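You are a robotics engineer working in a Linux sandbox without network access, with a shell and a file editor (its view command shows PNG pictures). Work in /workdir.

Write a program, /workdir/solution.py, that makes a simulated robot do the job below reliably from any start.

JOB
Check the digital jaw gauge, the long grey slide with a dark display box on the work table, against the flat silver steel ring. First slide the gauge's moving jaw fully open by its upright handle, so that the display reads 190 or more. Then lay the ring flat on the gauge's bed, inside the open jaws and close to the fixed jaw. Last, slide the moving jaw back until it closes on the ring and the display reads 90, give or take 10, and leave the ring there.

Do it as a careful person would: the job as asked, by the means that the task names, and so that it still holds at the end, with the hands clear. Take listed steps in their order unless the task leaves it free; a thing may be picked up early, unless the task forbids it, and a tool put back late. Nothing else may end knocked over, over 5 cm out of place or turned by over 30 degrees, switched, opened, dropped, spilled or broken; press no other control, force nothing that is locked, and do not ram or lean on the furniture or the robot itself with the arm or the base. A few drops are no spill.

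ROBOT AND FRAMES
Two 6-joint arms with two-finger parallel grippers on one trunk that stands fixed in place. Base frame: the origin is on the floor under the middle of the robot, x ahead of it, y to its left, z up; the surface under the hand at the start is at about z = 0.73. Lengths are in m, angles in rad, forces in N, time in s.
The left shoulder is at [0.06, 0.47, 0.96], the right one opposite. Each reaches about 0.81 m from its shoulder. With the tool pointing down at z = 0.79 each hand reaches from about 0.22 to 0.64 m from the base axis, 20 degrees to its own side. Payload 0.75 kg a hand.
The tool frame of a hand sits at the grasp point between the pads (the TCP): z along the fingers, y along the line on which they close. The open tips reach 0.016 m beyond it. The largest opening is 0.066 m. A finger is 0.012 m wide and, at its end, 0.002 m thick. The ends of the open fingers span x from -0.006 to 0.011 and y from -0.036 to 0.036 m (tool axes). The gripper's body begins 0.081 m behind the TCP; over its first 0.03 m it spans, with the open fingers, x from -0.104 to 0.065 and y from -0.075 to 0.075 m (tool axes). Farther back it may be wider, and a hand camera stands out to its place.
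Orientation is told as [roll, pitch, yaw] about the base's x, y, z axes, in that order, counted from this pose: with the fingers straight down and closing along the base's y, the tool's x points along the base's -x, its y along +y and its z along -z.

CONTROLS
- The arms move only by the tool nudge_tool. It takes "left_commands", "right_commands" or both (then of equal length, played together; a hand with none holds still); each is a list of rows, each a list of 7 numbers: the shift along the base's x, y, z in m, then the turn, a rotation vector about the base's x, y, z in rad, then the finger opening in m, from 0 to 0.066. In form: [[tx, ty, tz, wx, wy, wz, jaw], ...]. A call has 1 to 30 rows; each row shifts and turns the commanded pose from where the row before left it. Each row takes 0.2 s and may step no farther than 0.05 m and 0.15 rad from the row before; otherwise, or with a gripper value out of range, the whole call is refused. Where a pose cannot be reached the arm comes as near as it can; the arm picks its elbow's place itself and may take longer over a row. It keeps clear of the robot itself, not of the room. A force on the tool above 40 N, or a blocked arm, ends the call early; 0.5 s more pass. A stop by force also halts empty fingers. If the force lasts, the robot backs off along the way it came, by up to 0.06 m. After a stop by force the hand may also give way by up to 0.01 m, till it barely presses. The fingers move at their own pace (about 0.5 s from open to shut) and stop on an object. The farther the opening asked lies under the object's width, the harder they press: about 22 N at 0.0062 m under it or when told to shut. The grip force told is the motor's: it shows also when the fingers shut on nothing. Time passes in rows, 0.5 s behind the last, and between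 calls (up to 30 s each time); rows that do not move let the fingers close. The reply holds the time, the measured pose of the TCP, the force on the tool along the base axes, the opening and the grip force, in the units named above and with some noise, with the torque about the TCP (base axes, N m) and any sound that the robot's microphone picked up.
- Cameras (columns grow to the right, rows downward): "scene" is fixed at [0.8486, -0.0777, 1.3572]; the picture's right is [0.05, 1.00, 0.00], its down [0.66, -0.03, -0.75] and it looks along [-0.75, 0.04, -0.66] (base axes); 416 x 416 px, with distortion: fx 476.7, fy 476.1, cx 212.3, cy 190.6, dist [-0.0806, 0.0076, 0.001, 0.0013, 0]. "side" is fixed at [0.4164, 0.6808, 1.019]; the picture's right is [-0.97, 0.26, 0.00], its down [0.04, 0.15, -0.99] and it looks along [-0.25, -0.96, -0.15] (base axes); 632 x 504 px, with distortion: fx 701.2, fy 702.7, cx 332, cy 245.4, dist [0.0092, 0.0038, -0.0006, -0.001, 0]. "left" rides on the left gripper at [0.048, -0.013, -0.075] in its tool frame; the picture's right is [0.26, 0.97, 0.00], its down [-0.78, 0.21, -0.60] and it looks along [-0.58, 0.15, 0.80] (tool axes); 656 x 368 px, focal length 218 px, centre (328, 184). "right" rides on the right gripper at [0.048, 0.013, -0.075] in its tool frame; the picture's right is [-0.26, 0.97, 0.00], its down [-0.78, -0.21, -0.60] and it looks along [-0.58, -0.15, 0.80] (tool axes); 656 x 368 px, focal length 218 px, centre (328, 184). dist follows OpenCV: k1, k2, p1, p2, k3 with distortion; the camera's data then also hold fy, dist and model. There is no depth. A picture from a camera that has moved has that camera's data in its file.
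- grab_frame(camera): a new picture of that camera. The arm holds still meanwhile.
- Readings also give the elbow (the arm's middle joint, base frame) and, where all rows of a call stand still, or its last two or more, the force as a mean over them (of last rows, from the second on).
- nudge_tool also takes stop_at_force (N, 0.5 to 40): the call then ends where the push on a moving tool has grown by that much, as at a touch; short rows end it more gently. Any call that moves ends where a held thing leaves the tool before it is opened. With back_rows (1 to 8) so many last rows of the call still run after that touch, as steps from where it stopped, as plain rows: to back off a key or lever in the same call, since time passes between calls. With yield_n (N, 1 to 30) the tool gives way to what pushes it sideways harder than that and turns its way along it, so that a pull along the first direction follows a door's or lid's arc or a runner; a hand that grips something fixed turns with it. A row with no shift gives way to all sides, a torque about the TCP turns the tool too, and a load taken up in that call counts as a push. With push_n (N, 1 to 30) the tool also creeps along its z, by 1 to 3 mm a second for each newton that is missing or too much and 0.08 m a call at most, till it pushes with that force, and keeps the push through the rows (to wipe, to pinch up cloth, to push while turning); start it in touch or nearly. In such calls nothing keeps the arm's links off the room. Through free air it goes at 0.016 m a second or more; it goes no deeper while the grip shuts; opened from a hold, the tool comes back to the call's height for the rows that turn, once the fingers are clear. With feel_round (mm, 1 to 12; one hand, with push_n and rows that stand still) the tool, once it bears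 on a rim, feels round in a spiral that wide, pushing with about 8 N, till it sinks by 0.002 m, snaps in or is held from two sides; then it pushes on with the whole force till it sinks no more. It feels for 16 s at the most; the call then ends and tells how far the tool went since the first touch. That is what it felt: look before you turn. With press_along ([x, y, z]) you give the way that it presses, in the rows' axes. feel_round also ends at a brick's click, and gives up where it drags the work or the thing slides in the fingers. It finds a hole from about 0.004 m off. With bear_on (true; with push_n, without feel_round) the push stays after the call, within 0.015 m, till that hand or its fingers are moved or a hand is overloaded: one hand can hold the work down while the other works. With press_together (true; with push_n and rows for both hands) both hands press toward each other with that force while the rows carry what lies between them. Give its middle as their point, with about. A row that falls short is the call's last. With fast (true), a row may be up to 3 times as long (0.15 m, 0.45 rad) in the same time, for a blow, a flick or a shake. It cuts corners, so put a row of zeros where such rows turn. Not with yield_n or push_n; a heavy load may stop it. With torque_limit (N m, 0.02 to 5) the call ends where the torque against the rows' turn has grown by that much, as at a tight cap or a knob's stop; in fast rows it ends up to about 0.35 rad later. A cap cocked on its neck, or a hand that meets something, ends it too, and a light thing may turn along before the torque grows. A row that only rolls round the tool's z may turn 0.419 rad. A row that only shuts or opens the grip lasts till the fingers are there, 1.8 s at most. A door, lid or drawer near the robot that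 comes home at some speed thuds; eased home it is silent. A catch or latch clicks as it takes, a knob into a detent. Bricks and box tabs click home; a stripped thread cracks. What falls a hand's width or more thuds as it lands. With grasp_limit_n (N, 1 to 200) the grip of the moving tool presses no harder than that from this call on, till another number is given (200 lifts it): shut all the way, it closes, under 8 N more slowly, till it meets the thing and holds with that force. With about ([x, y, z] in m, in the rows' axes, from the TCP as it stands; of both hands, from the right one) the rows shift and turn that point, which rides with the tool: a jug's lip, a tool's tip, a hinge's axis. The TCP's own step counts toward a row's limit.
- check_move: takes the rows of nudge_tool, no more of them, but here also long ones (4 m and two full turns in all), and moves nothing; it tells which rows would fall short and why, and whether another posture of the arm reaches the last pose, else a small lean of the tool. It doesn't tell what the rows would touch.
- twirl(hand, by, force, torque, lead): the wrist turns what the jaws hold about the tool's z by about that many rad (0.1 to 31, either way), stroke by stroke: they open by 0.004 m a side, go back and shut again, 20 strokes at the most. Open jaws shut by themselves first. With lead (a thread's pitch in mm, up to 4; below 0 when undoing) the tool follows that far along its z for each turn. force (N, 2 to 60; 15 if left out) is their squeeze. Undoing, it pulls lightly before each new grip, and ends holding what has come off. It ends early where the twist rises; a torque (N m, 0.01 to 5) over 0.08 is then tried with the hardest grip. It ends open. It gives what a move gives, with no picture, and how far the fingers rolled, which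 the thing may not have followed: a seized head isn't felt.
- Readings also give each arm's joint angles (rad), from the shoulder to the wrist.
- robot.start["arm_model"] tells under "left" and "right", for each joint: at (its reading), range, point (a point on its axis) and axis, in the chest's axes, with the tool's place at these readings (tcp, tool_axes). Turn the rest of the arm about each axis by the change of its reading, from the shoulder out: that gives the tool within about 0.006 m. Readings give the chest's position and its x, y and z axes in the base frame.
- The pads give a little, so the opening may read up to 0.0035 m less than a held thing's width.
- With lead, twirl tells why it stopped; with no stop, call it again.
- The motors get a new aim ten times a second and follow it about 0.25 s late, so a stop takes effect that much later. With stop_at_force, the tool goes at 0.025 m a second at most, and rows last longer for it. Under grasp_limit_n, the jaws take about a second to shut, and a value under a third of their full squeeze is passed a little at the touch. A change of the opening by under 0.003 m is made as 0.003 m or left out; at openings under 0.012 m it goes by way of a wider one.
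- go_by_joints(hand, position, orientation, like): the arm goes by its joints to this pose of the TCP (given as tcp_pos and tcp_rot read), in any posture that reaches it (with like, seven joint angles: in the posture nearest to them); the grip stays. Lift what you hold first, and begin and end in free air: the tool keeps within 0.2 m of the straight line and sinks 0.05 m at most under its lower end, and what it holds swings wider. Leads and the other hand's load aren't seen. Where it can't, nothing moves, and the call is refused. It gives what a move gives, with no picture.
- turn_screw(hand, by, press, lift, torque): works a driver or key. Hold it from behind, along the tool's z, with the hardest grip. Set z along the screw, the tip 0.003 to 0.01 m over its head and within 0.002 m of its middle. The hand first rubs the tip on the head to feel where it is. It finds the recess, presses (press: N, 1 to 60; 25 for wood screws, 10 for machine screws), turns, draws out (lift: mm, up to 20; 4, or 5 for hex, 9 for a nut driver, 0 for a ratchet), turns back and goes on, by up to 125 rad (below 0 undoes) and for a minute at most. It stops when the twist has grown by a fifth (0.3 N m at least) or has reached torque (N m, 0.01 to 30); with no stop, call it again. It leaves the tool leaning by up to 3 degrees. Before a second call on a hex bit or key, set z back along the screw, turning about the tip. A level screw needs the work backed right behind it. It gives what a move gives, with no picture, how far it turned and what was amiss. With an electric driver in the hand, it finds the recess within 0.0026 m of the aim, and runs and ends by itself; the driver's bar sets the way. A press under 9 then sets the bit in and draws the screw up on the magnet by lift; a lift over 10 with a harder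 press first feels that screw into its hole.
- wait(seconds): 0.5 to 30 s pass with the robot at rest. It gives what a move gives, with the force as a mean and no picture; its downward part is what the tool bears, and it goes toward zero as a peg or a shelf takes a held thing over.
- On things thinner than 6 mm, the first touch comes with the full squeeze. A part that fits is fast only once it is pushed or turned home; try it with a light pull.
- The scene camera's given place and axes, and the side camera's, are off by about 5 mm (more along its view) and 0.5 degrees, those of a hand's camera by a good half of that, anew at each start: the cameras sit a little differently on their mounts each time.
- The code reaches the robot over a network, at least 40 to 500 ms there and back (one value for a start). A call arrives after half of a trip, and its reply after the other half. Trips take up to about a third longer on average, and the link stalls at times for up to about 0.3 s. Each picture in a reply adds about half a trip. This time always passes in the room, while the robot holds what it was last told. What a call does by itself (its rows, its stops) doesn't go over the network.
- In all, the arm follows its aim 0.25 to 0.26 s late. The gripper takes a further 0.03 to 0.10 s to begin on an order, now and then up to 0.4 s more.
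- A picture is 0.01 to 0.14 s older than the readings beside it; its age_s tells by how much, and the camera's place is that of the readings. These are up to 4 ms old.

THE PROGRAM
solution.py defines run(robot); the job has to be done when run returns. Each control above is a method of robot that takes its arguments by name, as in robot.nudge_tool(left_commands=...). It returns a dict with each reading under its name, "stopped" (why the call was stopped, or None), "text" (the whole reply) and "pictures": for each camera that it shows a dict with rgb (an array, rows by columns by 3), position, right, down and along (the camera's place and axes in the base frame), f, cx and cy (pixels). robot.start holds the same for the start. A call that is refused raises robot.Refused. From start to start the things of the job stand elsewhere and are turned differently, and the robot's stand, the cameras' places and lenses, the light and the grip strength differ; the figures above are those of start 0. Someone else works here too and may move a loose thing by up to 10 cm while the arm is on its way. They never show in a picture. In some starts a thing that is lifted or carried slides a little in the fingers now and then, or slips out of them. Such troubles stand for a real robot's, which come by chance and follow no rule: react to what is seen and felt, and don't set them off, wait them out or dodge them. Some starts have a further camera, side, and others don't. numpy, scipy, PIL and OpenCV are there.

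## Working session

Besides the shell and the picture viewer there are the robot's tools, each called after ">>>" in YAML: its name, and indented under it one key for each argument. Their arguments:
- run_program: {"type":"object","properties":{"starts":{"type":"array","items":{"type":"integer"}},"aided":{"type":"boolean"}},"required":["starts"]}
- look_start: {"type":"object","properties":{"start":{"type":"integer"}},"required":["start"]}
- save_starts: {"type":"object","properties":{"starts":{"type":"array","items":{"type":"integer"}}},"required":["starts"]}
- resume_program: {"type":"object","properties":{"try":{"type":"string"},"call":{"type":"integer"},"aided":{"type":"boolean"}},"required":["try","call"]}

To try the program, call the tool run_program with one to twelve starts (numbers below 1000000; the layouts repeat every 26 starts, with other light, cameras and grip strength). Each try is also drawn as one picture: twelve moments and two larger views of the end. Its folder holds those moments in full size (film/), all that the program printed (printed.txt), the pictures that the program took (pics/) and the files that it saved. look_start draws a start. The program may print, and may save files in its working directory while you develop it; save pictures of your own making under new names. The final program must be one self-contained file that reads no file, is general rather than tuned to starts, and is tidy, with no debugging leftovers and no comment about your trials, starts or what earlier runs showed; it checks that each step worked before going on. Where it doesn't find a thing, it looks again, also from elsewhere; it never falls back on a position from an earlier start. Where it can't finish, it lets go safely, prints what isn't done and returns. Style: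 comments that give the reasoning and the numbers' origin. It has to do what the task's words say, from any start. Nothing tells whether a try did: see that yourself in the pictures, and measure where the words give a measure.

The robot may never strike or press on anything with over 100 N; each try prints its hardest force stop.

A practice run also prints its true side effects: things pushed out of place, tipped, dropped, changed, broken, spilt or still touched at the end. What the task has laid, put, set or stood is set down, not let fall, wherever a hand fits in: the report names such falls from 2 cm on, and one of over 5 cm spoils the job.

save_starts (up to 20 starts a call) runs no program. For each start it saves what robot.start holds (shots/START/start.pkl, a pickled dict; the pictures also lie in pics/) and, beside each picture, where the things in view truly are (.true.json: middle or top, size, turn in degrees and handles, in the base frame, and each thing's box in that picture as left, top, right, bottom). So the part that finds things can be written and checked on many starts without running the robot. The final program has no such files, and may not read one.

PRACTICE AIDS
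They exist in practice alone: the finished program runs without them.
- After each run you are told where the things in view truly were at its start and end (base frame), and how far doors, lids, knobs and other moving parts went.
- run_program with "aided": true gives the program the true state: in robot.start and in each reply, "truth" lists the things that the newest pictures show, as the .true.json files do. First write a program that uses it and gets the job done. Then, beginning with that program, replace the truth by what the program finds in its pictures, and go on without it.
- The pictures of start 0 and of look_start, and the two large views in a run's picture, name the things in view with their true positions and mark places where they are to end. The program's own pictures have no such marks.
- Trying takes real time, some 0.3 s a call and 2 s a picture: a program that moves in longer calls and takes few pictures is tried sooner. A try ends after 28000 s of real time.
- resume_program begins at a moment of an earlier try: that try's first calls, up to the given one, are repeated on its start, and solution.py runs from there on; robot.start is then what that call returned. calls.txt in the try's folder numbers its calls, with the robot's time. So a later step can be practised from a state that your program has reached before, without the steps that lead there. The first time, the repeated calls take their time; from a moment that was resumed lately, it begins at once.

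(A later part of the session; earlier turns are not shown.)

```bash
cd /workdir; ls; ls dev; cat dev/p1_vision.py
```

```text
dev
pics
runs
shots
solution.py
start0
a.png
b.png
common.py
fing.pkl
fing.py
fing0.py
geo.py
lib0.py
ov0.png
ov1.png
ov2.png
ov2.py
overview.py
p1_vision.py
sheet.py
t1.py
t2.py
t3.py
t4.py
t5.py
t6.py
t7.py
v1.py
"""Check the jaw gauge against the ring: open the jaw, lay the ring on the bed, close the jaw.

The arms are soft and their readings are degrees off, so nothing is done blind: the outlines of
the gauge and the ring are fitted to the pictures, and that tells where each hand truly is.
Lengths are in m and angles in rad.
"""
from collections import namedtuple

import cv2
import numpy as np
from scipy.ndimage import maximum_filter
from scipy.spatial.transform import Rotation

UP = np.array([0.0, 0.0, 1.0])
TABLE = 0.73  # height of the work table, from the task

# The gauge, measured in pictures. Its frame: origin on the bed at the middle of the fixed jaw's
# face, u the way the jaw opens, v towards the display box, z up. Boxes are (u0, u1, v0, v1, z0, z1).
BED_HEIGHT = 0.022
BED = (-0.023, 0.2745, -0.055, 0.0545, -BED_HEIGHT, 0.0)
FIXED_JAW = (-0.0238, 0.0, -0.0395, 0.0395, 0.0, 0.0475)
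MOVING_JAW = (0.0008, 0.0248, -0.0395, 0.0395, 0.0, 0.0475)  # with the jaws shut
DISPLAY_BOX = (-0.0238, 0.1045, 0.056, 0.0995, -BED_HEIGHT, 0.063)
DISPLAY = (0.0154, 0.0856, 0.064, 0.092, 0.0644, 0.0644)
RULER = (-0.0095, 0.2107, -0.055, -0.041, 0.0, 0.0)
KNOB_U, KNOB_RADIUS, KNOB_Z, STEM_RADIUS = 0.0174, 0.0133, (0.069, 0.083), 0.0058
FULL_GAP = 0.2  # the slide's travel; the display shows the gap in mm

# The ring: 90 mm across with a 50 mm bore. Its edges are chamfered, so its top face is narrower.
RING_OUTER, RING_INNER, RING_HEIGHT, CHAMFER = 0.045, 0.025, 0.018, 0.0007
RING_WEIGHT = 6.1  # N, for that volume of steel

# A finger in the tool frame, y counted outwards from half the opening: the corners of its
# outline as the hand's camera sees it, and two convex bodies that cover the whole of it.
FINGER_OUTLINE = np.array([[0.0158, 0.017, -0.02], [0.0084, 0.0005, 0.0163],
                           [-0.0015, 0.0003, 0.016], [-0.0201, 0.0053, -0.035]])
FINGER_BODIES = (
    np.vstack([FINGER_OUTLINE[1:3], [[0.019, 0.024, -0.036], [0.02, 0.003, -0.04],
                                     [-0.03, 0.008, -0.062], [-0.03, 0.025, -0.062]]]),
    np.array([[x, y, z] for y in (0.003, 0.026) for x, z in (
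        (0.018, -0.036), (0.029, -0.047), (0.028, -0.058), (0.018, -0.075),
        (-0.025, -0.065), (-0.025, -0.09))]))


# ---------------------------------------------------------------------------------- geometry

def unit(v):
    return v / np.maximum(np.linalg.norm(v, axis=-1, keepdims=True), 1e-12)


def turn(vector):
    return Rotation.from_rotvec(vector).as_matrix()


def turn_vector(matrix):
    return Rotation.from_matrix(matrix).as_rotvec()


def tipped(normal):
    """The least turn that takes the vertical to this normal."""
    return turn(unit(np.cross(UP, normal)) * np.arccos(np.clip(normal[2], -1, 1)))


class Pose(namedtuple("Pose", "p R")):
    """A place and three axes (the columns of R)."""

    def out(self, points):
        return np.asarray(points) @ self.R.T + self.p

    def into(self, points):
        return (np.asarray(points) - self.p) @ self.R

    def times(self, other):
        return Pose(self.out(other.p), self.R @ other.R)

    def inverse(self):
        return Pose(-self.p @ self.R, self.R.T)

    def shifted(self, by):
        return Pose(self.p + by, self.R)

    def apart(self, other):
        """Distance and angle to another pose."""
        return np.linalg.norm(self.p - other.p), np.linalg.norm(turn_vector(self.R.T @ other.R))


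# ---------------------------------------------------------------------------------- outlines
# An outline is an array with a row for each point on an edge: place (3), direction (3), tone
# (+1 if the edge is brighter on its left, -1 if darker, 0 if unknown, as on bare metal) and
# whether it slides with the moving jaw.

Solid = namedtuple("Solid", "foot z0 z1 tone slides")  # an upright prism on a convex foot


def block(box, tone, u=0.0, slides=0):
    u0, u1, v0, v1, z0, z1 = box
    return Solid(np.array([[u0, v0], [u1, v0], [u1, v1], [u0, v1]]) + [u, 0], z0, z1, tone, slides)


def circle(radius, count):
    angles = (np.arange(count) + 0.5) * 2 * np.pi / count
    return radius * np.c_[np.cos(angles), np.sin(angles), np.zeros(count)]


def gauge_solids(gap):
    """The gauge's parts; with no gap given, only those that stand still."""
    solids = [block(BED, 0), block(FIXED_JAW, 0), block(DISPLAY_BOX, -1)]
    if gap is not None:
        middle = [gap + KNOB_U, 0]
        solids += [block(MOVING_JAW, 0, gap, 1),
                   Solid(circle(1.02 * KNOB_RADIUS, 16)[:, :2] + middle, *KNOB_Z, -1, 1),
                   Solid(circle(1.08 * STEM_RADIUS, 8)[:, :2] + middle, MOVING_JAW[5], KNOB_Z[0], -1, 1)]
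    return solids


def faces(solid):
    """Outward normals and offsets of the sides, the top and the bottom."""
    way = unit(np.roll(solid.foot, -1, 0) - solid.foot)
    sides = np.c_[way[:, 1], -way[:, 0], np.zeros(len(way))]
    return np.vstack([sides, UP, -UP]), np.r_[(sides[:, :2] * solid.foot).sum(1), solid.z1, -solid.z0]


def hidden(points, eye, solids):
    """Which points lie behind the solids. These are taken 1 mm smaller, to spare their own edges."""
    behind = np.zeros(len(points), bool)
    for solid in solids:
        normals, offsets = faces(solid)
        a, b = points @ normals.T - offsets + 0.001, normals @ eye - offsets + 0.001
        with np.errstate(all="ignore"):
            t = a / (a - b)
        enter = np.where(a > 0, np.where(b < a, t, np.inf), 0).max(1)
        behind |= enter < np.where((a <= 0) & (b > 0), t, 1).min(1)
    return behind


def edge(a, b, tone, slides=0, step=0.004):
    count = max(1, round(np.linalg.norm(b - a) / step))
    along = (np.arange(count)[:, None] + 0.5) / count
    return np.hstack([a + along * (b - a), np.tile(np.r_[unit(b - a), tone, slides], (count, 1))])


def top_edges(solid, step=0.004):
    corners = np.c_[solid.foot, np.full(len(solid.foot), solid.z1)]
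    return [edge(a, b, solid.tone, solid.slides, step) for a, b in zip(corners, np.roll(corners, -1, 0))]


def solid_edges(solid, eye):
    """A solid's silhouette; on metal also the edges between faces, which shine differently."""
    normals, offsets = faces(solid)
    front, n = normals @ eye > offsets, len(solid.foot)
    low, high = (np.c_[solid.foot, np.full(n, z)] for z in (solid.z0, solid.z1))
    edges = []
    for i in range(n):
        j = (i + 1) % n
        for a, b, left, right in ((high[i], high[j], n, i), (low[i], low[j], i, n + 1), (low[j], high[j], i, j)):
            if front[left] != front[right] or (front[left] and solid.tone == 0):
                edges.append(edge(a, b, solid.tone if front[left] else -solid.tone, solid.slides))
    return edges


def placed(outline, pose):
    return np.hstack([pose.out(outline[:, :3]), outline[:, 3:6] @ pose.R.T, outline[:, 6:]])


def gauge_outline(gauge, gap, eye):
    """The edges of the gauge that can be seen from eye."""
    eye, solids = gauge.into(eye), gauge_solids(gap)
    outline = np.vstack([e for s in solids for e in solid_edges(s, eye)]
                        + top_edges(block(DISPLAY, 1)) + top_edges(block(RULER, 1)))
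    return placed(outline[~hidden(outline[:, :3], eye, solids)], gauge)


def round_edge(radius, z, tone, count):
    points = circle(radius, count)
    return np.hstack([points + z * UP, unit(np.cross(UP, points)), np.tile([tone, 0], (count, 1))])


def ring_outline(ring, eye, tone):
    """The ring's edges seen from eye; its frame lies in the middle of its top face.

    Against the table the top is the brighter (tone 1); against the bed it may be either (0).
    """
    eye = ring.into(eye)
    outer, inner = round_edge(RING_OUTER, -RING_HEIGHT, 0, 32), round_edge(RING_INNER, -RING_HEIGHT, 0, 20)
    # The lower edges show where the outer wall faces the eye, and through the bore.
    facing = (unit(outer[:, :2]) * (eye - outer[:, :3])[:, :2]).sum(1) > 0.15 * eye[2]
    at_top = inner[:, :3] + (eye - inner[:, :3]) * RING_HEIGHT / (eye[2] + RING_HEIGHT)
    through = np.linalg.norm(at_top[:, :2], axis=1) < RING_INNER - 0.003
    return placed(np.vstack([round_edge(RING_OUTER - CHAMFER, 0, tone, 72),
                             round_edge(RING_INNER + CHAMFER, 0, -tone, 56), outer[facing], inner[through]]), ring)


def ring_body(ring):
    rim = circle(RING_OUTER, 16)
    return ring.out(np.vstack([rim, rim - RING_HEIGHT * UP]))


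def finger_points(points, opening, side):
    return (points + [0, opening / 2, 0]) * [1, side, 1]


def finger_outline(opening):
    edges = []
    for side in (1, -1):
        corners = finger_points(FINGER_OUTLINE, opening, side)
        edges += [edge(a, b, -side, step=0.002) for a, b in zip(corners, corners[1:])]
    return np.vstack(edges)


# ---------------------------------------------------------------------------------- pictures

def camera_pose(picture):
    axes = np.array([picture[k] for k in ("right", "down", "along")], float).T
    return Pose(np.array(picture["position"], float), Rotation.from_matrix(axes).as_matrix())


def slopes_of(tone, blur):
    """The tone's gradient, scaled so that on an edge it equals the edge's contrast."""
    down, right = np.gradient(cv2.GaussianBlur(tone, (0, 0), blur))
    return np.stack([right, down], -1) * np.float32(2.5 * np.hypot(blur, 0.8))


def edginess(slope, normal, tone):
    """1 on a clear edge of this direction and tone, about 0 on plain or random ground.

    A contrast of 7 % counts half: more than grain, less than metal against metal.
    """
    across = slope[..., 0] * normal[..., 0] + slope[..., 1] * normal[..., 1]
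    total = slope[..., 0] ** 2 + slope[..., 1] ** 2
    score = (2 * across ** 2 - total) / (total + 0.07 ** 2)
    return np.where(across * tone < 0, -0.5 * np.abs(score), score)


class View:
    """A picture, the pose of its camera, and a mask of the pixels that nothing known covers."""

    def __init__(self, picture, pose):
        self.rgb, self.pose, self.dist = picture["rgb"], pose, picture.get("dist")
        self.focal = np.array([picture["f"], picture.get("fy", picture["f"])])
        self.centre = np.array([picture["cx"], picture["cy"]]) - 0.5
        # Logarithms make contrast independent of the light; blue against red lifts steel off wood.
        log = np.log(self.rgb.astype(np.float32) + 20)
        self.tone = log.mean(2) + 0.8 * (log[..., 2] - log[..., 0])
        self.slopes = {blur: slopes_of(self.tone, blur) for blur in (0.9, 1.5, 2.5)}
        self.clear = np.zeros(self.tone.shape, np.uint8)
        self.clear[3:-3, 3:-3] = 1

    def project(self, points):
        q = self.pose.into(points)
        xy = q[..., :2] / np.maximum(q[..., 2:], 1e-3)
        if self.dist is not None:
            k1, k2, p1, p2, k3 = self.dist
            x, y = xy[..., 0], xy[..., 1]
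            r = np.minimum(x * x + y * y, 1.0)
            radial = 1 + r * (k1 + r * (k2 + r * k3))
            xy = np.stack([x * radial + 2 * p1 * x * y + p2 * (r + 2 * x * x),
                           y * radial + 2 * p2 * x * y + p1 * (r + 2 * y * y)], -1)
        return np.where(q[..., 2:] > 0.005, np.clip(xy * self.focal + self.centre, -9e3, 9e3), -1e4)

    def index(self, pixels):
        height, width = self.clear.shape
        return (np.clip(pixels[..., 1] + 0.5, 0, height - 1).astype(int),
                np.clip(pixels[..., 0] + 0.5, 0, width - 1).astype(int))

    def shows(self, points):
        return self.clear[self.index(self.project(points))] > 0

    def normals(self, points, ways):
        along = unit(self.project(points + 1e-4 * ways) - self.project(points))
        return np.stack([along[..., 1], -along[..., 0]], -1)

    def cover(self, points):
        """Leaves out the pixels of a convex body, and 5 more round it."""
        pixels = self.project(points)
        pixels = pixels[pixels[:, 0] > -1e4]
        if len(pixels) > 2:
            hull = cv2.convexHull(pixels.round().astype(np.int32))
            cv2.fillConvexPoly(self.clear, hull, 0)
            cv2.polylines(self.clear, [hull], True, 0, 10)

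    def sample(self, image, pixels):
        pixels = pixels.astype(np.float32)
        return cv2.remap(image, pixels[..., 0], pixels[..., 1], cv2.INTER_LINEAR, borderMode=cv2.BORDER_REPLICATE)

    def match(self, points, ways, tones, reach):
        """For each point: pixel, normal, distance to the best edge across it, and that edge's worth."""
        pixels, normals = self.project(points), self.normals(points, ways)
        offsets = np.arange(-reach, reach + 0.1, 0.5)
        at = pixels[:, None] + offsets[:, None] * normals[:, None]
        slope, tones = self.sample(self.slopes[0.9], at), tones[:, None]
        across = (slope * normals[:, None]).sum(-1)
        strength = np.where(tones == 0, np.abs(across), across * tones)
        worth = np.clip(edginess(slope, normals[:, None], tones), 0, 1) * self.clear[self.index(at)]
        worth[:, 1:-1] *= (strength[:, 1:-1] >= strength[:, :-2]) & (strength[:, 1:-1] > strength[:, 2:])
        worth[:, [0, -1]] = 0
        merit = worth * np.sqrt(np.clip(strength, 0, 0.6)) * np.exp(-(offsets / reach) ** 2)
        i, k = np.arange(len(points)), np.clip(merit.argmax(1), 1, len(offsets) - 2)
        a, b, c = strength[i, k - 1], strength[i, k], strength[i, k + 1]
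        between = np.clip(0.5 * (c - a) / np.maximum(2 * b - a - c, 1e-6), -0.5, 0.5)
        return pixels, normals, offsets[k] + 0.5 * between, worth[i, k]


# motion: how the outline had to be moved; slide: how far its sliding part had to go besides;
# hits: for each point in view, how well it lies on an edge (0 to 1); doubt: what stays uncertain.
Fit = namedtuple("Fit", "motion slide hits doubt")


def fit(view, outline, pivot, doubt, slide_way=np.zeros(3)):
    """Lays an outline on a picture's edges.

    doubt holds the standard deviations of the shift (3), the turn about pivot (3) and the slide.
    Random trials within it find the right basin; least squares on the edges then finishes.
    """
    doubt = np.maximum(doubt, 1e-6)
    random = np.random.default_rng(0)
    few = outline[::max(1, len(outline) // 150)]
    normals = view.normals(few[:, :3], few[:, 3:6])

    def moved(rows, x):
        points = rows[:, :3] - pivot + x[:, 6, None, None] * rows[:, 7:] * slide_way
        return points @ turn(x[:, 3:6]).transpose(0, 2, 1) + pivot + x[:, None, :3]

    def scores(x, blur):
        at = view.index(view.project(moved(few, x)))
        score = edginess(view.slopes[blur][at], normals, few[:, 6]) * view.clear[at]
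        return score.mean(1) - 0.003 * ((x / doubt) ** 2).sum(1)

    trials = random.normal(size=(3000, 7)) * doubt
    trials = trials[np.argsort(-scores(trials, 2.5))[:40]]
    for share, blur in ((0.3, 2.5), (0.15, 1.5), (0.07, 1.5)):
        near = trials[:, None] + random.normal(size=(len(trials), 30, 7)) * doubt * share
        near[:, 0] = trials
        score = scores(near.reshape(-1, 7), blur).reshape(len(trials), -1)
        order = np.argsort(-score.max(1))[:len(trials) // 2]
        trials = near[order, score[order].argmax(1)]

    best, best_merit = None, -np.inf
    for x in np.vstack([trials, np.zeros(7)]):
        for reach in (7, 5, 4, 3, 2.5, 2.5):  # pixels
            points = moved(outline, x + np.vstack([np.zeros(7), 1e-5 * np.eye(7)]))
            pixels, across, miss, worth = view.match(
                points[0], outline[:, 3:6] @ turn(x[3:6]).T, outline[:, 6], reach)
            rates = ((view.project(points[1:]) - pixels) * across).sum(-1).T / 1e-5
            step = np.zeros(7)
            for _ in range(3):
                # Neighbouring points err together, so each counts as if 2 pixels uncertain.
                weight = worth / (1 + ((miss - rates @ step) / (0.35 * reach)) ** 2) / 2.0 ** 2
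                firmness = rates.T @ (weight[:, None] * rates) + np.diag(doubt ** -2)
                step = np.linalg.solve(firmness, rates.T @ (weight * miss) - x / doubt ** 2)
            x = x + step
        hits = np.where(view.shows(points[0]), worth * np.exp(-((miss - rates @ step) / 1.5) ** 2), np.nan)
        merit = np.nansum(hits - 0.25) - 0.5 * ((x / doubt) ** 2).sum()
        if merit > best_merit:
            motion = Pose(pivot + x[:3] - turn(x[3:6]) @ pivot, turn(x[3:6]))
            best, best_merit = Fit(motion, x[6], hits, np.sqrt(np.diag(np.linalg.inv(firmness)))), merit
    return best


def quality(hits, least):
    """The share of an outline that lies on edges; with fewer than least points in view it falls."""
    return np.nansum(hits) / max(np.isfinite(hits).sum(), least)


def sweep(view, outline, height, yaws, count):
    """Tries a level outline all over the table, in views from above; gives the best poses."""
    cell, pad = 0.003, 110
    xs, ys = np.arange(0.05, 0.85, cell), np.arange(-0.8, 0.8, cell)  # all that the arms can reach
    x, y = np.meshgrid(xs, ys)
    plans = {}
    for z in np.unique(outline[:, 2]):
        pixels = view.project(np.stack([x, y, np.full(x.shape, height + z)], -1))
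        plans[z] = slopes_of(view.sample(view.tone, pixels), 1.0) * view.clear[view.index(pixels)][..., None]
    kinds, kind_of = np.unique(outline[:, 2:7].round(6), axis=0, return_inverse=True)
    best, best_yaw = np.full(x.shape, -np.inf), np.zeros(x.shape)
    for yaw in yaws:
        rows = placed(outline, Pose(np.zeros(3), turn(yaw * UP)))
        total = np.zeros(x.shape, np.float32)
        for kind in range(len(kinds)):
            alike = rows[kind_of.ravel() == kind]
            left = np.cross(UP, alike[0, 3:6]).astype(np.float32)
            score = np.pad(edginess(plans[alike[0, 2]], left, np.float32(alike[0, 6])), pad)
            for i, j in (alike[:, :2] / cell).round().astype(int) + pad:
                total += score[j:j + len(ys), i:i + len(xs)]
        best_yaw[total > best] = yaw
        best = np.maximum(best, total)
    peaks = np.argwhere((best == maximum_filter(best, 15)) & (best > 0))
    peaks = sorted(peaks, key=lambda at: -best[tuple(at)])[:count]
    return [Pose(np.array([xs[i], ys[j], height]), turn(best_yaw[j, i] * UP)) for j, i in peaks]


def find_gauge(view):
    """The gauge anywhere in a view, as (quality, pose). It stands level on the table."""
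    marks = np.vstack([e for box in (BED, DISPLAY) for e in top_edges(block(box, 1), 0.012)]
                      + top_edges(block(DISPLAY_BOX[:5] + DISPLAY[5:], -1), 0.02))
    best = 0.0, None
    for pose in sweep(view, marks, TABLE + BED_HEIGHT, np.radians(np.arange(0, 360, 4)), 4):
        found = fit(view, gauge_outline(pose, None, view.pose.p), pose.out([0.1, 0.03, 0]),
                    np.array([0.006, 0.006, 0.006, 0.015, 0.015, 0.04, 0]))
        if quality(found.hits, 150) > best[0]:
            p, axes = found.motion.times(pose)
            best = quality(found.hits, 150), Pose(np.r_[p[:2], pose.p[2]], turn(np.arctan2(axes[1, 0], axes[0, 0]) * UP))
    return best


def find_gap(view, gauge):
    """The opening of the jaws at which the moving jaw's edges best meet those of the view."""
    def score(gap):
        rows = gauge_outline(gauge, gap, view.pose.p)
        rows = rows[rows[:, 7] > 0]
        at = view.index(view.project(rows[:, :3]))
        on_edges = edginess(view.slopes[1.5][at], view.normals(rows[:, :3], rows[:, 3:6]), rows[:, 6])
        # The dark knob is the surest sign, so its points count threefold.
        return ((on_edges - 0.2) * view.clear[at] * (1 + 2 * np.abs(rows[:, 6]))).sum()
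    return max(np.arange(0, FULL_GAP + 0.001, 0.002), key=score)


def fit_ring(view, ring, gauge, gap, shift, tilt):
    """The ring near a given pose, as (quality, pose); shift and tilt tell how far off that may be."""
    u, v, z = gauge.into(ring.p)
    over_bed = BED[0] < u < BED[1] + RING_OUTER and abs(v) < BED[3] + RING_OUTER and z > 0.005
    outline = ring_outline(ring, view.pose.p, 0 if over_bed else 1)
    behind = hidden(gauge.into(outline[:, :3]), gauge.into(view.pose.p), gauge_solids(gap))
    if behind.mean() > 0.7:
        return 0.0, ring
    found = fit(view, outline[~behind], ring.p, np.r_[shift * np.ones(3), tilt, tilt, 0, 0])
    hits = np.full(len(outline), np.nan)
    hits[~behind] = found.hits
    p, axes = found.motion.times(ring)
    # Other round things match one circle, so the worse of the top's two counts.
    return min(quality(hits[:72], 40), quality(hits[72:128], 28)), Pose(p, tipped(axes[:, 2]))


def find_ring(view, gauge, gap):
    """The ring anywhere on the table or the bed, as (quality, pose)."""
    best = 0.0, None
    for height, tone in ((TABLE, 1), (TABLE + BED_HEIGHT, 0)):
        marks = np.vstack([round_edge(RING_OUTER - CHAMFER, 0, tone, 24), round_edge(RING_INNER + CHAMFER, 0, -tone, 24)])
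        for pose in sweep(view, marks, height + RING_HEIGHT, [0.0], 3):
            best = max(best, fit_ring(view, pose, gauge, gap, 0.004, 0.06), key=lambda found: found[0])
    return best
```

```bash
cd /workdir; cat dev/t7.py; cat dev/common.py; cat dev/lib0.py; cat dev/t3.py; cat dev/v1.py | head -150
```

```text
import sys; sys.path.insert(0,'/workdir/dev')
from common import load,gframe
from p1_vision import *
import time
np.set_printoptions(linewidth=200,suppress=True,precision=1)
for i in range(int(sys.argv[1]),26,2):
    s,T=load(i); o,A=gframe(T); r=np.array(T['ring gauge']['centre'])+[0,0,.009]
    for c in ('scene','side'):
        t0=time.time(); p=s['pictures'][c]; v=View(p,camera_pose(p)); q,g=find_gauge(v); t1=time.time()
        f=fit(v,gauge_outline(g,None,v.pose.p),g.p,np.array([.004]*3+[.01]*3+[0])); v.pose=f.motion.inverse().times(v.pose)
        gap=find_gap(v,g); t2=time.time(); qr,ring=find_ring(v,g,gap)
        print(i,c,'gauge %.2f'%q,(g.p-o)*1000,'%.1f'%np.degrees(turn_vector(A.T@g.R)[2]),'gap %.0f'%(gap*1000),'ring %.2f'%qr,(g.into(ring.p)-Pose(o,A).into(r))*1000,'tilt %.1f'%np.degrees(np.arccos(ring.R[2,2])),'t %.1f %.1f %.1f'%(t1-t0,t2-t1,time.time()-t2),flush=True)
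import pickle, json, numpy as np, cv2, glob, os
def load(i):
    s=pickle.load(open(f'/workdir/shots/{i}/start.pkl','rb'))
    T={}
    for f in glob.glob(f'/workdir/shots/{i}/pics/*.true.json'):
        for t in json.load(open(f))['things']:
            T.setdefault(t['name'],t)
    return s,T
def gframe(T):
    b=T['jaw gauge bed']; a=np.radians(b['yaw'])
    R=np.array([[np.cos(a),-np.sin(a),0],[np.sin(a),np.cos(a),0],[0,0,1]])
    o=np.array(b['top'])-0.055*R[:,0]
    return o,R
def proj(p,P):
    P=np.atleast_2d(P)-p['position']
    x=P@p['right'];y=P@p['down'];z=P@p['along']
    x=x/z;y=y/z
    if 'dist' in p:
        k1,k2,p1,p2,k3=p['dist']; r=x*x+y*y; g=1+k1*r+k2*r*r+k3*r**3
        x,y=x*g+2*p1*x*y+p2*(r+2*x*x), y*g+p1*(r+2*y*y)+2*p2*x*y
    return np.c_[p['f']*x+p['cx'],p.get('fy',p['f'])*y+p['cy']]
def ray(p,uv):
    K=np.array([[p['f'],0,p['cx']],[0,p.get('fy',p['f']),p['cy']],[0,0,1]])
    n=cv2.undistortPoints(np.array(uv,float).reshape(-1,1,2),K,np.array(p.get('dist',[0]*5),float)).reshape(-1,2)
    return n[:,:1]*p['right']+n[:,1:]*p['down']+p['along']
def box(u0,u1,v0,v1,z0,z1):
    c=np.array([[u,v,z] for u in(u0,u1) for v in (v0,v1) for z in (z0,z1)])
    return [(c[a],c[b]) for a in range(8) for b in range(a) if bin(a^b).count('1')==1]
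import numpy as np, pickle, cv2
from scipy.spatial.transform import Rotation as Rot
R0=np.diag([-1.,1,-1])
def rpy(r): return Rot.from_euler('xyz',r).as_matrix()@R0
class Log:
    def __init__(s,robot):
        s.r=robot; s.L=[('start',{},robot.start)]; s.last=dict(robot.start); s.truth={}
        s.note(robot.start)
        s.cmd={h:s.pose(h) for h in('left','right')}
        s.jaw={h:0.066 for h in('left','right')}
    def note(s,rep):
        for t in rep.get('truth',[]) or []:
            s.truth[t['name']]=t
    def call(s,name,**kw):
        rep=getattr(s.r,name)(**kw); s.L.append((name,kw,rep)); s.last.update(rep); s.note(rep); return rep
    def pose(s,h): return np.array(s.last[h+'_tcp_pos']),rpy(s.last[h+'_tcp_rot'])
    def save(s): pickle.dump(s.L,open('log.pkl','wb'))
    def show(s,h,tag=''):
        p,R=s.pose(h); c,C=s.cmd[h]
        print(tag,'t',s.last['time_s'],h,'p',p,'err',np.round((p-c)*1000,1),np.round(np.degrees(Rot.from_matrix(R@C.T).as_rotvec()),1),'F',s.last[h+'_wrist_force'],'T',s.last[h+'_ft_torque'],'w',s.last[h+'_width'],s.last[h+'_finger_force'],s.last['stopped'],list(s.last.get('pictures',{})))
    def go(s,h,p,R,jaw=None,step=0.03,tag='',**kw):
        c,C=s.cmd[h]; p=np.array(p,float)
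        if jaw is not None: s.jaw[h]=jaw
        d=p-c; w=Rot.from_matrix(R@C.T).as_rotvec()
        n=int(max(1,np.ceil(np.linalg.norm(d)/step),np.ceil(np.linalg.norm(w)/0.12)))
        rows=[[*map(float,d/n),*map(float,w/n),s.jaw[h]]]*n
        for k in range(0,n,30):
            rep=s.call('nudge_tool',**{h+'_commands':rows[k:k+30]},**kw)
        s.cmd[h]=(p,R); s.show(h,tag); return rep
def tool(yaw,tilt): return Rot.from_euler('z',yaw,degrees=True).as_matrix()@Rot.from_euler('y',-tilt,degrees=True).as_matrix()@R0
import sys; sys.path.insert(0,'/workdir/dev')
from common import *
from lib0 import *
np.set_printoptions(linewidth=200,suppress=True,precision=3)
def fk(m,q):
    R=np.eye(3);t=np.zeros(3);J=[]
    for j in (0,1,3,4,5,6):
        a=R@np.array(m['axis'][j]);a/=np.linalg.norm(a);pt=R@np.array(m['point'][j])+t
        J.append((a,pt))
        D=Rot.from_rotvec(a*(q[j]-m['at'][j])).as_matrix()
        R=D@R;t=D@(t-pt)+pt
    p=R@np.array(m['tcp'])+t; T=R@np.array(m['tool_axes']).T
    return p+[0,0,0.96],T,np.array([np.r_[np.cross(a,p-pt),a] for a,pt in J]).T
def ik(m,p,R,q):
    q=np.array(q,float)
    for _ in range(30):
        a,A,J=fk(m,q); e=np.r_[p-a,Rot.from_matrix(R@A.T).as_rotvec()]
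        q[[0,1,3,4,5,6]]+=np.linalg.solve(J.T@J+1e-6*np.eye(6),J.T@e)
    return q
for run in ('003_start0','004_start12'):
    L=pickle.load(open(f'runs/{run}/log.pkl','rb'))
    s=L[0][2];m=s['arm_model']['right']
    c,C=np.array(s['right_tcp_pos']),rpy(s['right_tcp_rot']);qp=ik(m,c,C,s['right_joint angles'])
    for n,kw,rep in L[1:]:
        if 'right_commands' in kw and n=='nudge_tool':
            for r in kw['right_commands']: c=c+r[:3];C=Rot.from_rotvec(r[3:6]).as_matrix()@C
            q=np.array(rep['right_joint angles']); p,R,J=fk(m,q)
            q2=ik(m,np.array(rep['right_tcp_pos']),rpy(rep['right_tcp_rot']),q)
            qc=ik(m,c,C,q)
            tau=J.T@np.r_[rep['right_wrist_force'],rep['right_ft_torque']]
            I=[0,1,3,4,5,6]
            print(rep['time_s'],'fkerr',np.round((p-rep['right_tcp_pos'])*1000,1),'dq',np.round((q2-qp)[I]*1000).astype(int),'lag',np.round((qc-q2)[I]*1000).astype(int),'tau',np.round(tau,2))
            qp=q2
            if rep['stopped']: c,C=np.array(rep['right_tcp_pos']),rpy(rep['right_tcp_rot'])
import cv2
import numpy as np
from scipy.ndimage import map_coordinates
from scipy.spatial.transform import Rotation

UP = np.array([0.0, 0.0, 1.0])
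def turn(v): return Rotation.from_rotvec(v).as_matrix()
def unit(v): return v / np.maximum(np.linalg.norm(v, axis=-1, keepdims=True), 1e-12)

class View:
    def __init__(self, picture):
        self.rgb = picture["rgb"]
        log = np.log(self.rgb.astype(np.float32) + 20)
        self.tone = log.mean(2) + 0.8 * (log[..., 2] - log[..., 0])
        self.eye = np.array(picture["position"], float)
        self.axes = np.array([picture[k] for k in ("right", "down", "along")], float)
        self.focal = np.array([picture["f"], picture.get("fy", picture["f"])])
        self.centre = np.array([picture["cx"], picture["cy"]]) - 0.5
        self.dist = picture.get("dist")
        self.open = np.zeros(self.tone.shape, np.uint8)
        self.open[3:-3, 3:-3] = 1
        self.cache = {}
    def project(self, points):
        q = (points - self.eye) @ self.axes.T
        xy = q[..., :2] / np.maximum(q[..., 2:], 1e-3)
        if self.dist is not None:
            k1, k2, p1, p2, k3 = self.dist
            x, y = xy[..., 0], xy[..., 1]
            r = np.minimum(x * x + y * y, 1.0)
            g = 1 + r * (k1 + r * (k2 + r * k3))
            xy = np.stack([x * g + 2 * p1 * x * y + p2 * (r + 2 * x * x),
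                           y * g + 2 * p2 * x * y + p1 * (r + 2 * y * y)], -1)
        return np.where(q[..., 2:] > 0.005, xy * self.focal + self.centre, -1e4)
    def index(self, px):
        h, w = self.open.shape
        return (np.clip(px[..., 1] + 0.5, 0, h - 1).astype(int), np.clip(px[..., 0] + 0.5, 0, w - 1).astype(int))
    def hide(self, points, margin=5):
        px = self.project(points); px = px[px[:, 0] > -9e3]
        if len(px) > 2:
            hull = cv2.convexHull(np.clip(px, -5000, 5000).round().astype(np.int32))
            cv2.fillConvexPoly(self.open, hull, 0)
            cv2.polylines(self.open, [hull], True, 0, 2 * margin)
    def slopes(self, blur):
        if blur not in self.cache:
            t = cv2.GaussianBlur(self.tone, (0, 0), blur)
            gy, gx = np.gradient(t)
            self.cache[blur] = np.stack([gx, gy], -1) * 2.5 * np.hypot(blur, 0.8)
        return self.cache[blur]
    def normals(self, points, ways):
        t = unit(self.project(points + 1e-4 * ways) - self.project(points))
        return np.stack([t[..., 1], -t[..., 0]], -1)

FAINT = 0.07
def edginess(slope, normal, tone):
    across = (slope * normal).sum(-1)
    total = (slope * slope).sum(-1)
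    s = (2 * across ** 2 - total) / (total + FAINT ** 2)
    return np.where(across * tone < 0, -0.5 * np.abs(s), s)

# outline rows: x y z, way x y z, tone (+1: brighter on the left of the way as seen), slides
def line(a, b, tone, slides=0, step=0.004):
    n = max(1, int(round(np.linalg.norm(b - a) / step)))
    at = a + (np.arange(n)[:, None] + 0.5) / n * (b - a)
    return np.hstack([at, np.tile(np.r_[unit(b - a), tone, slides], (n, 1))])
def rectangle(u0, u1, v0, v1): return np.array([[u0, v0], [u1, v0], [u1, v1], [u0, v1]], float)
def disc(u, v, r, n=16):
    a = (np.arange(n) + 0.5) * 2 * np.pi / n
    return np.c_[np.cos(a), np.sin(a)] * r / np.cos(np.pi / n) + [u, v]
def faces(foot, z0, z1):
    side = unit(np.roll(foot, -1, 0) - foot)
    n = np.vstack([np.c_[side[:, 1], -side[:, 0], np.zeros(len(foot))], UP, -UP])
    return n, np.r_[(n[:-2, :2] * foot).sum(1), z1, -z0]
def shadowed(points, eye, foot, z0, z1, shrink=0.001):
    n, d = faces(foot, z0, z1)
    a = points @ n.T - d + shrink; b = n @ eye - d + shrink
    with np.errstate(all="ignore"):
        t = a / (a - b)
    enter = np.where(a > 0, np.where(b < a, t, np.inf), 0).max(1)
    leave = np.where((a <= 0) & (b > 0), t, 1).min(1)
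    return enter < leave
def solid_edges(foot, z0, z1, tone, slides, eye, step):
    n, d = faces(foot, z0, z1); front = n @ eye > d
    k = len(foot); rows = []
    lo, hi = np.c_[foot, np.full(k, z0)], np.c_[foot, np.full(k, z1)]
    for i in range(k):
        j = (i + 1) % k
        for a, b, left, right in ((hi[i], hi[j], k, i), (lo[i], lo[j], i, k + 1), (lo[j], hi[j], i, j)):
            if front[left] != front[right]:
                rows.append(line(a, b, tone if front[left] else -tone, slides, step))
            elif front[left] and tone == 0:
                rows.append(line(a, b, 0, slides, step))
    return rows

def moved(rows, x, pivot, slide_way):
    x = np.atleast_2d(x)
    p = rows[:, :3] - pivot + x[:, 6, None, None] * rows[:, 7:8] * slide_way
    R = turn(x[:, 3:6]).transpose(0, 2, 1)
    return p @ R + pivot + x[:, None, :3], R

def match(view, rows, points, ways, reach):
    px, normal = view.project(points), view.normals(points, ways)
    offsets = np.arange(-reach, reach + 0.1, 0.5)
    at = px[:, None] + offsets[:, None] * normal[:, None]
    g = view.slopes(0.9)
    at32 = np.clip(at, -10, 5000).astype(np.float32)
    slope = cv2.remap(g, at32[..., 0], at32[..., 1], cv2.INTER_LINEAR)
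    across = (slope * normal[:, None]).sum(-1)
    tone = rows[:, 6:7]
    strength = np.where(tone == 0, np.abs(across), across * tone)
    good = np.clip(edginess(slope, normal[:, None], tone), 0, 1) * view.open[view.index(at)]
    peak = np.zeros(strength.shape, bool)
    peak[:, 1:-1] = (strength[:, 1:-1] >= strength[:, :-2]) & (strength[:, 1:-1] > strength[:, 2:])
    merit = peak * good * np.sqrt(np.clip(strength, 0, 0.6)) * np.exp(-(offsets / reach) ** 2)
    k = np.clip(merit.argmax(1), 1, len(offsets) - 2); i = np.arange(len(k))
    a, b, c = strength[i, k - 1], strength[i, k], strength[i, k + 1]
    miss = offsets[k] + 0.5 * np.clip(0.5 * (c - a) / np.maximum(2 * b - a - c, 1e-6), -0.5, 0.5)
    return px, normal, miss, good[i, k] * peak[i, k], view.open[view.index(px)] > 0

def fit(view, rows, pivot, spread, slide_way=np.zeros(3), tries=3000, keep=6, seed=0):
    spread = np.maximum(np.asarray(spread, float), 1e-6)
    rng = np.random.default_rng(seed)
    few = rows[:: max(1, len(rows) // 150)]
    normal = view.normals(few[:, :3], few[:, 3:6])
    def coarse(x, blur):
        at = view.index(view.project(moved(few, x, pivot, slide_way)[0]))
        s = edginess(view.slopes(blur)[at], normal, few[:, 6]) * view.open[at]
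        return s.mean(1) - 0.003 * ((x / spread) ** 2).sum(1)
    x = rng.normal(size=(tries, 7)) * spread; x[0] = 0
    x = x[np.argsort(-coarse(x, 2.5))[:40]]
    for shrink, blur in ((0.3, 2.5), (0.15, 1.5), (0.07, 1.5)):
        y = x[:, None] + rng.normal(size=(len(x), 30, 7)) * spread * shrink; y[:, 0] = x
        s = coarse(y.reshape(-1, 7), blur).reshape(len(x), -1)
        order = np.argsort(-s.max(1))[:max(keep, len(x) // 2)]
        x = y[order, s[order].argmax(1)]
    best = None
    for x in x[:keep]:
        for reach in (7, 5, 4, 3, 2.5, 2.5):
            p, R = moved(rows, x + np.vstack([np.zeros(7), 1e-5 * np.eye(7)]), pivot, slide_way)
            px, n, miss, good, seen = match(view, rows, p[0], rows[:, 3:6] @ R[0], reach)
            J = ((view.project(p[1:]) - px) * n).sum(-1).T / 1e-5
            step = np.zeros(7)
            for _ in range(3):
                w = good / (1 + ((miss - J @ step) / (0.35 * reach)) ** 2) / 2.0 ** 2
                H = J.T @ (w[:, None] * J) + np.diag(spread ** -2)
                step = np.linalg.solve(H, J.T @ (w * miss) - x / spread ** 2)
            x = x + step
        hits = (good * np.exp(-((miss - J @ step) / 1.5) ** 2) * seen).sum()
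        merit = hits - 0.25 * seen.sum() - 0.5 * ((x / spread) ** 2).sum()
        if best is None or merit > best[0]:
            best = merit, x, hits / max(seen.sum(), 1), seen.sum(), np.sqrt(np.diag(np.linalg.inv(H)))
```

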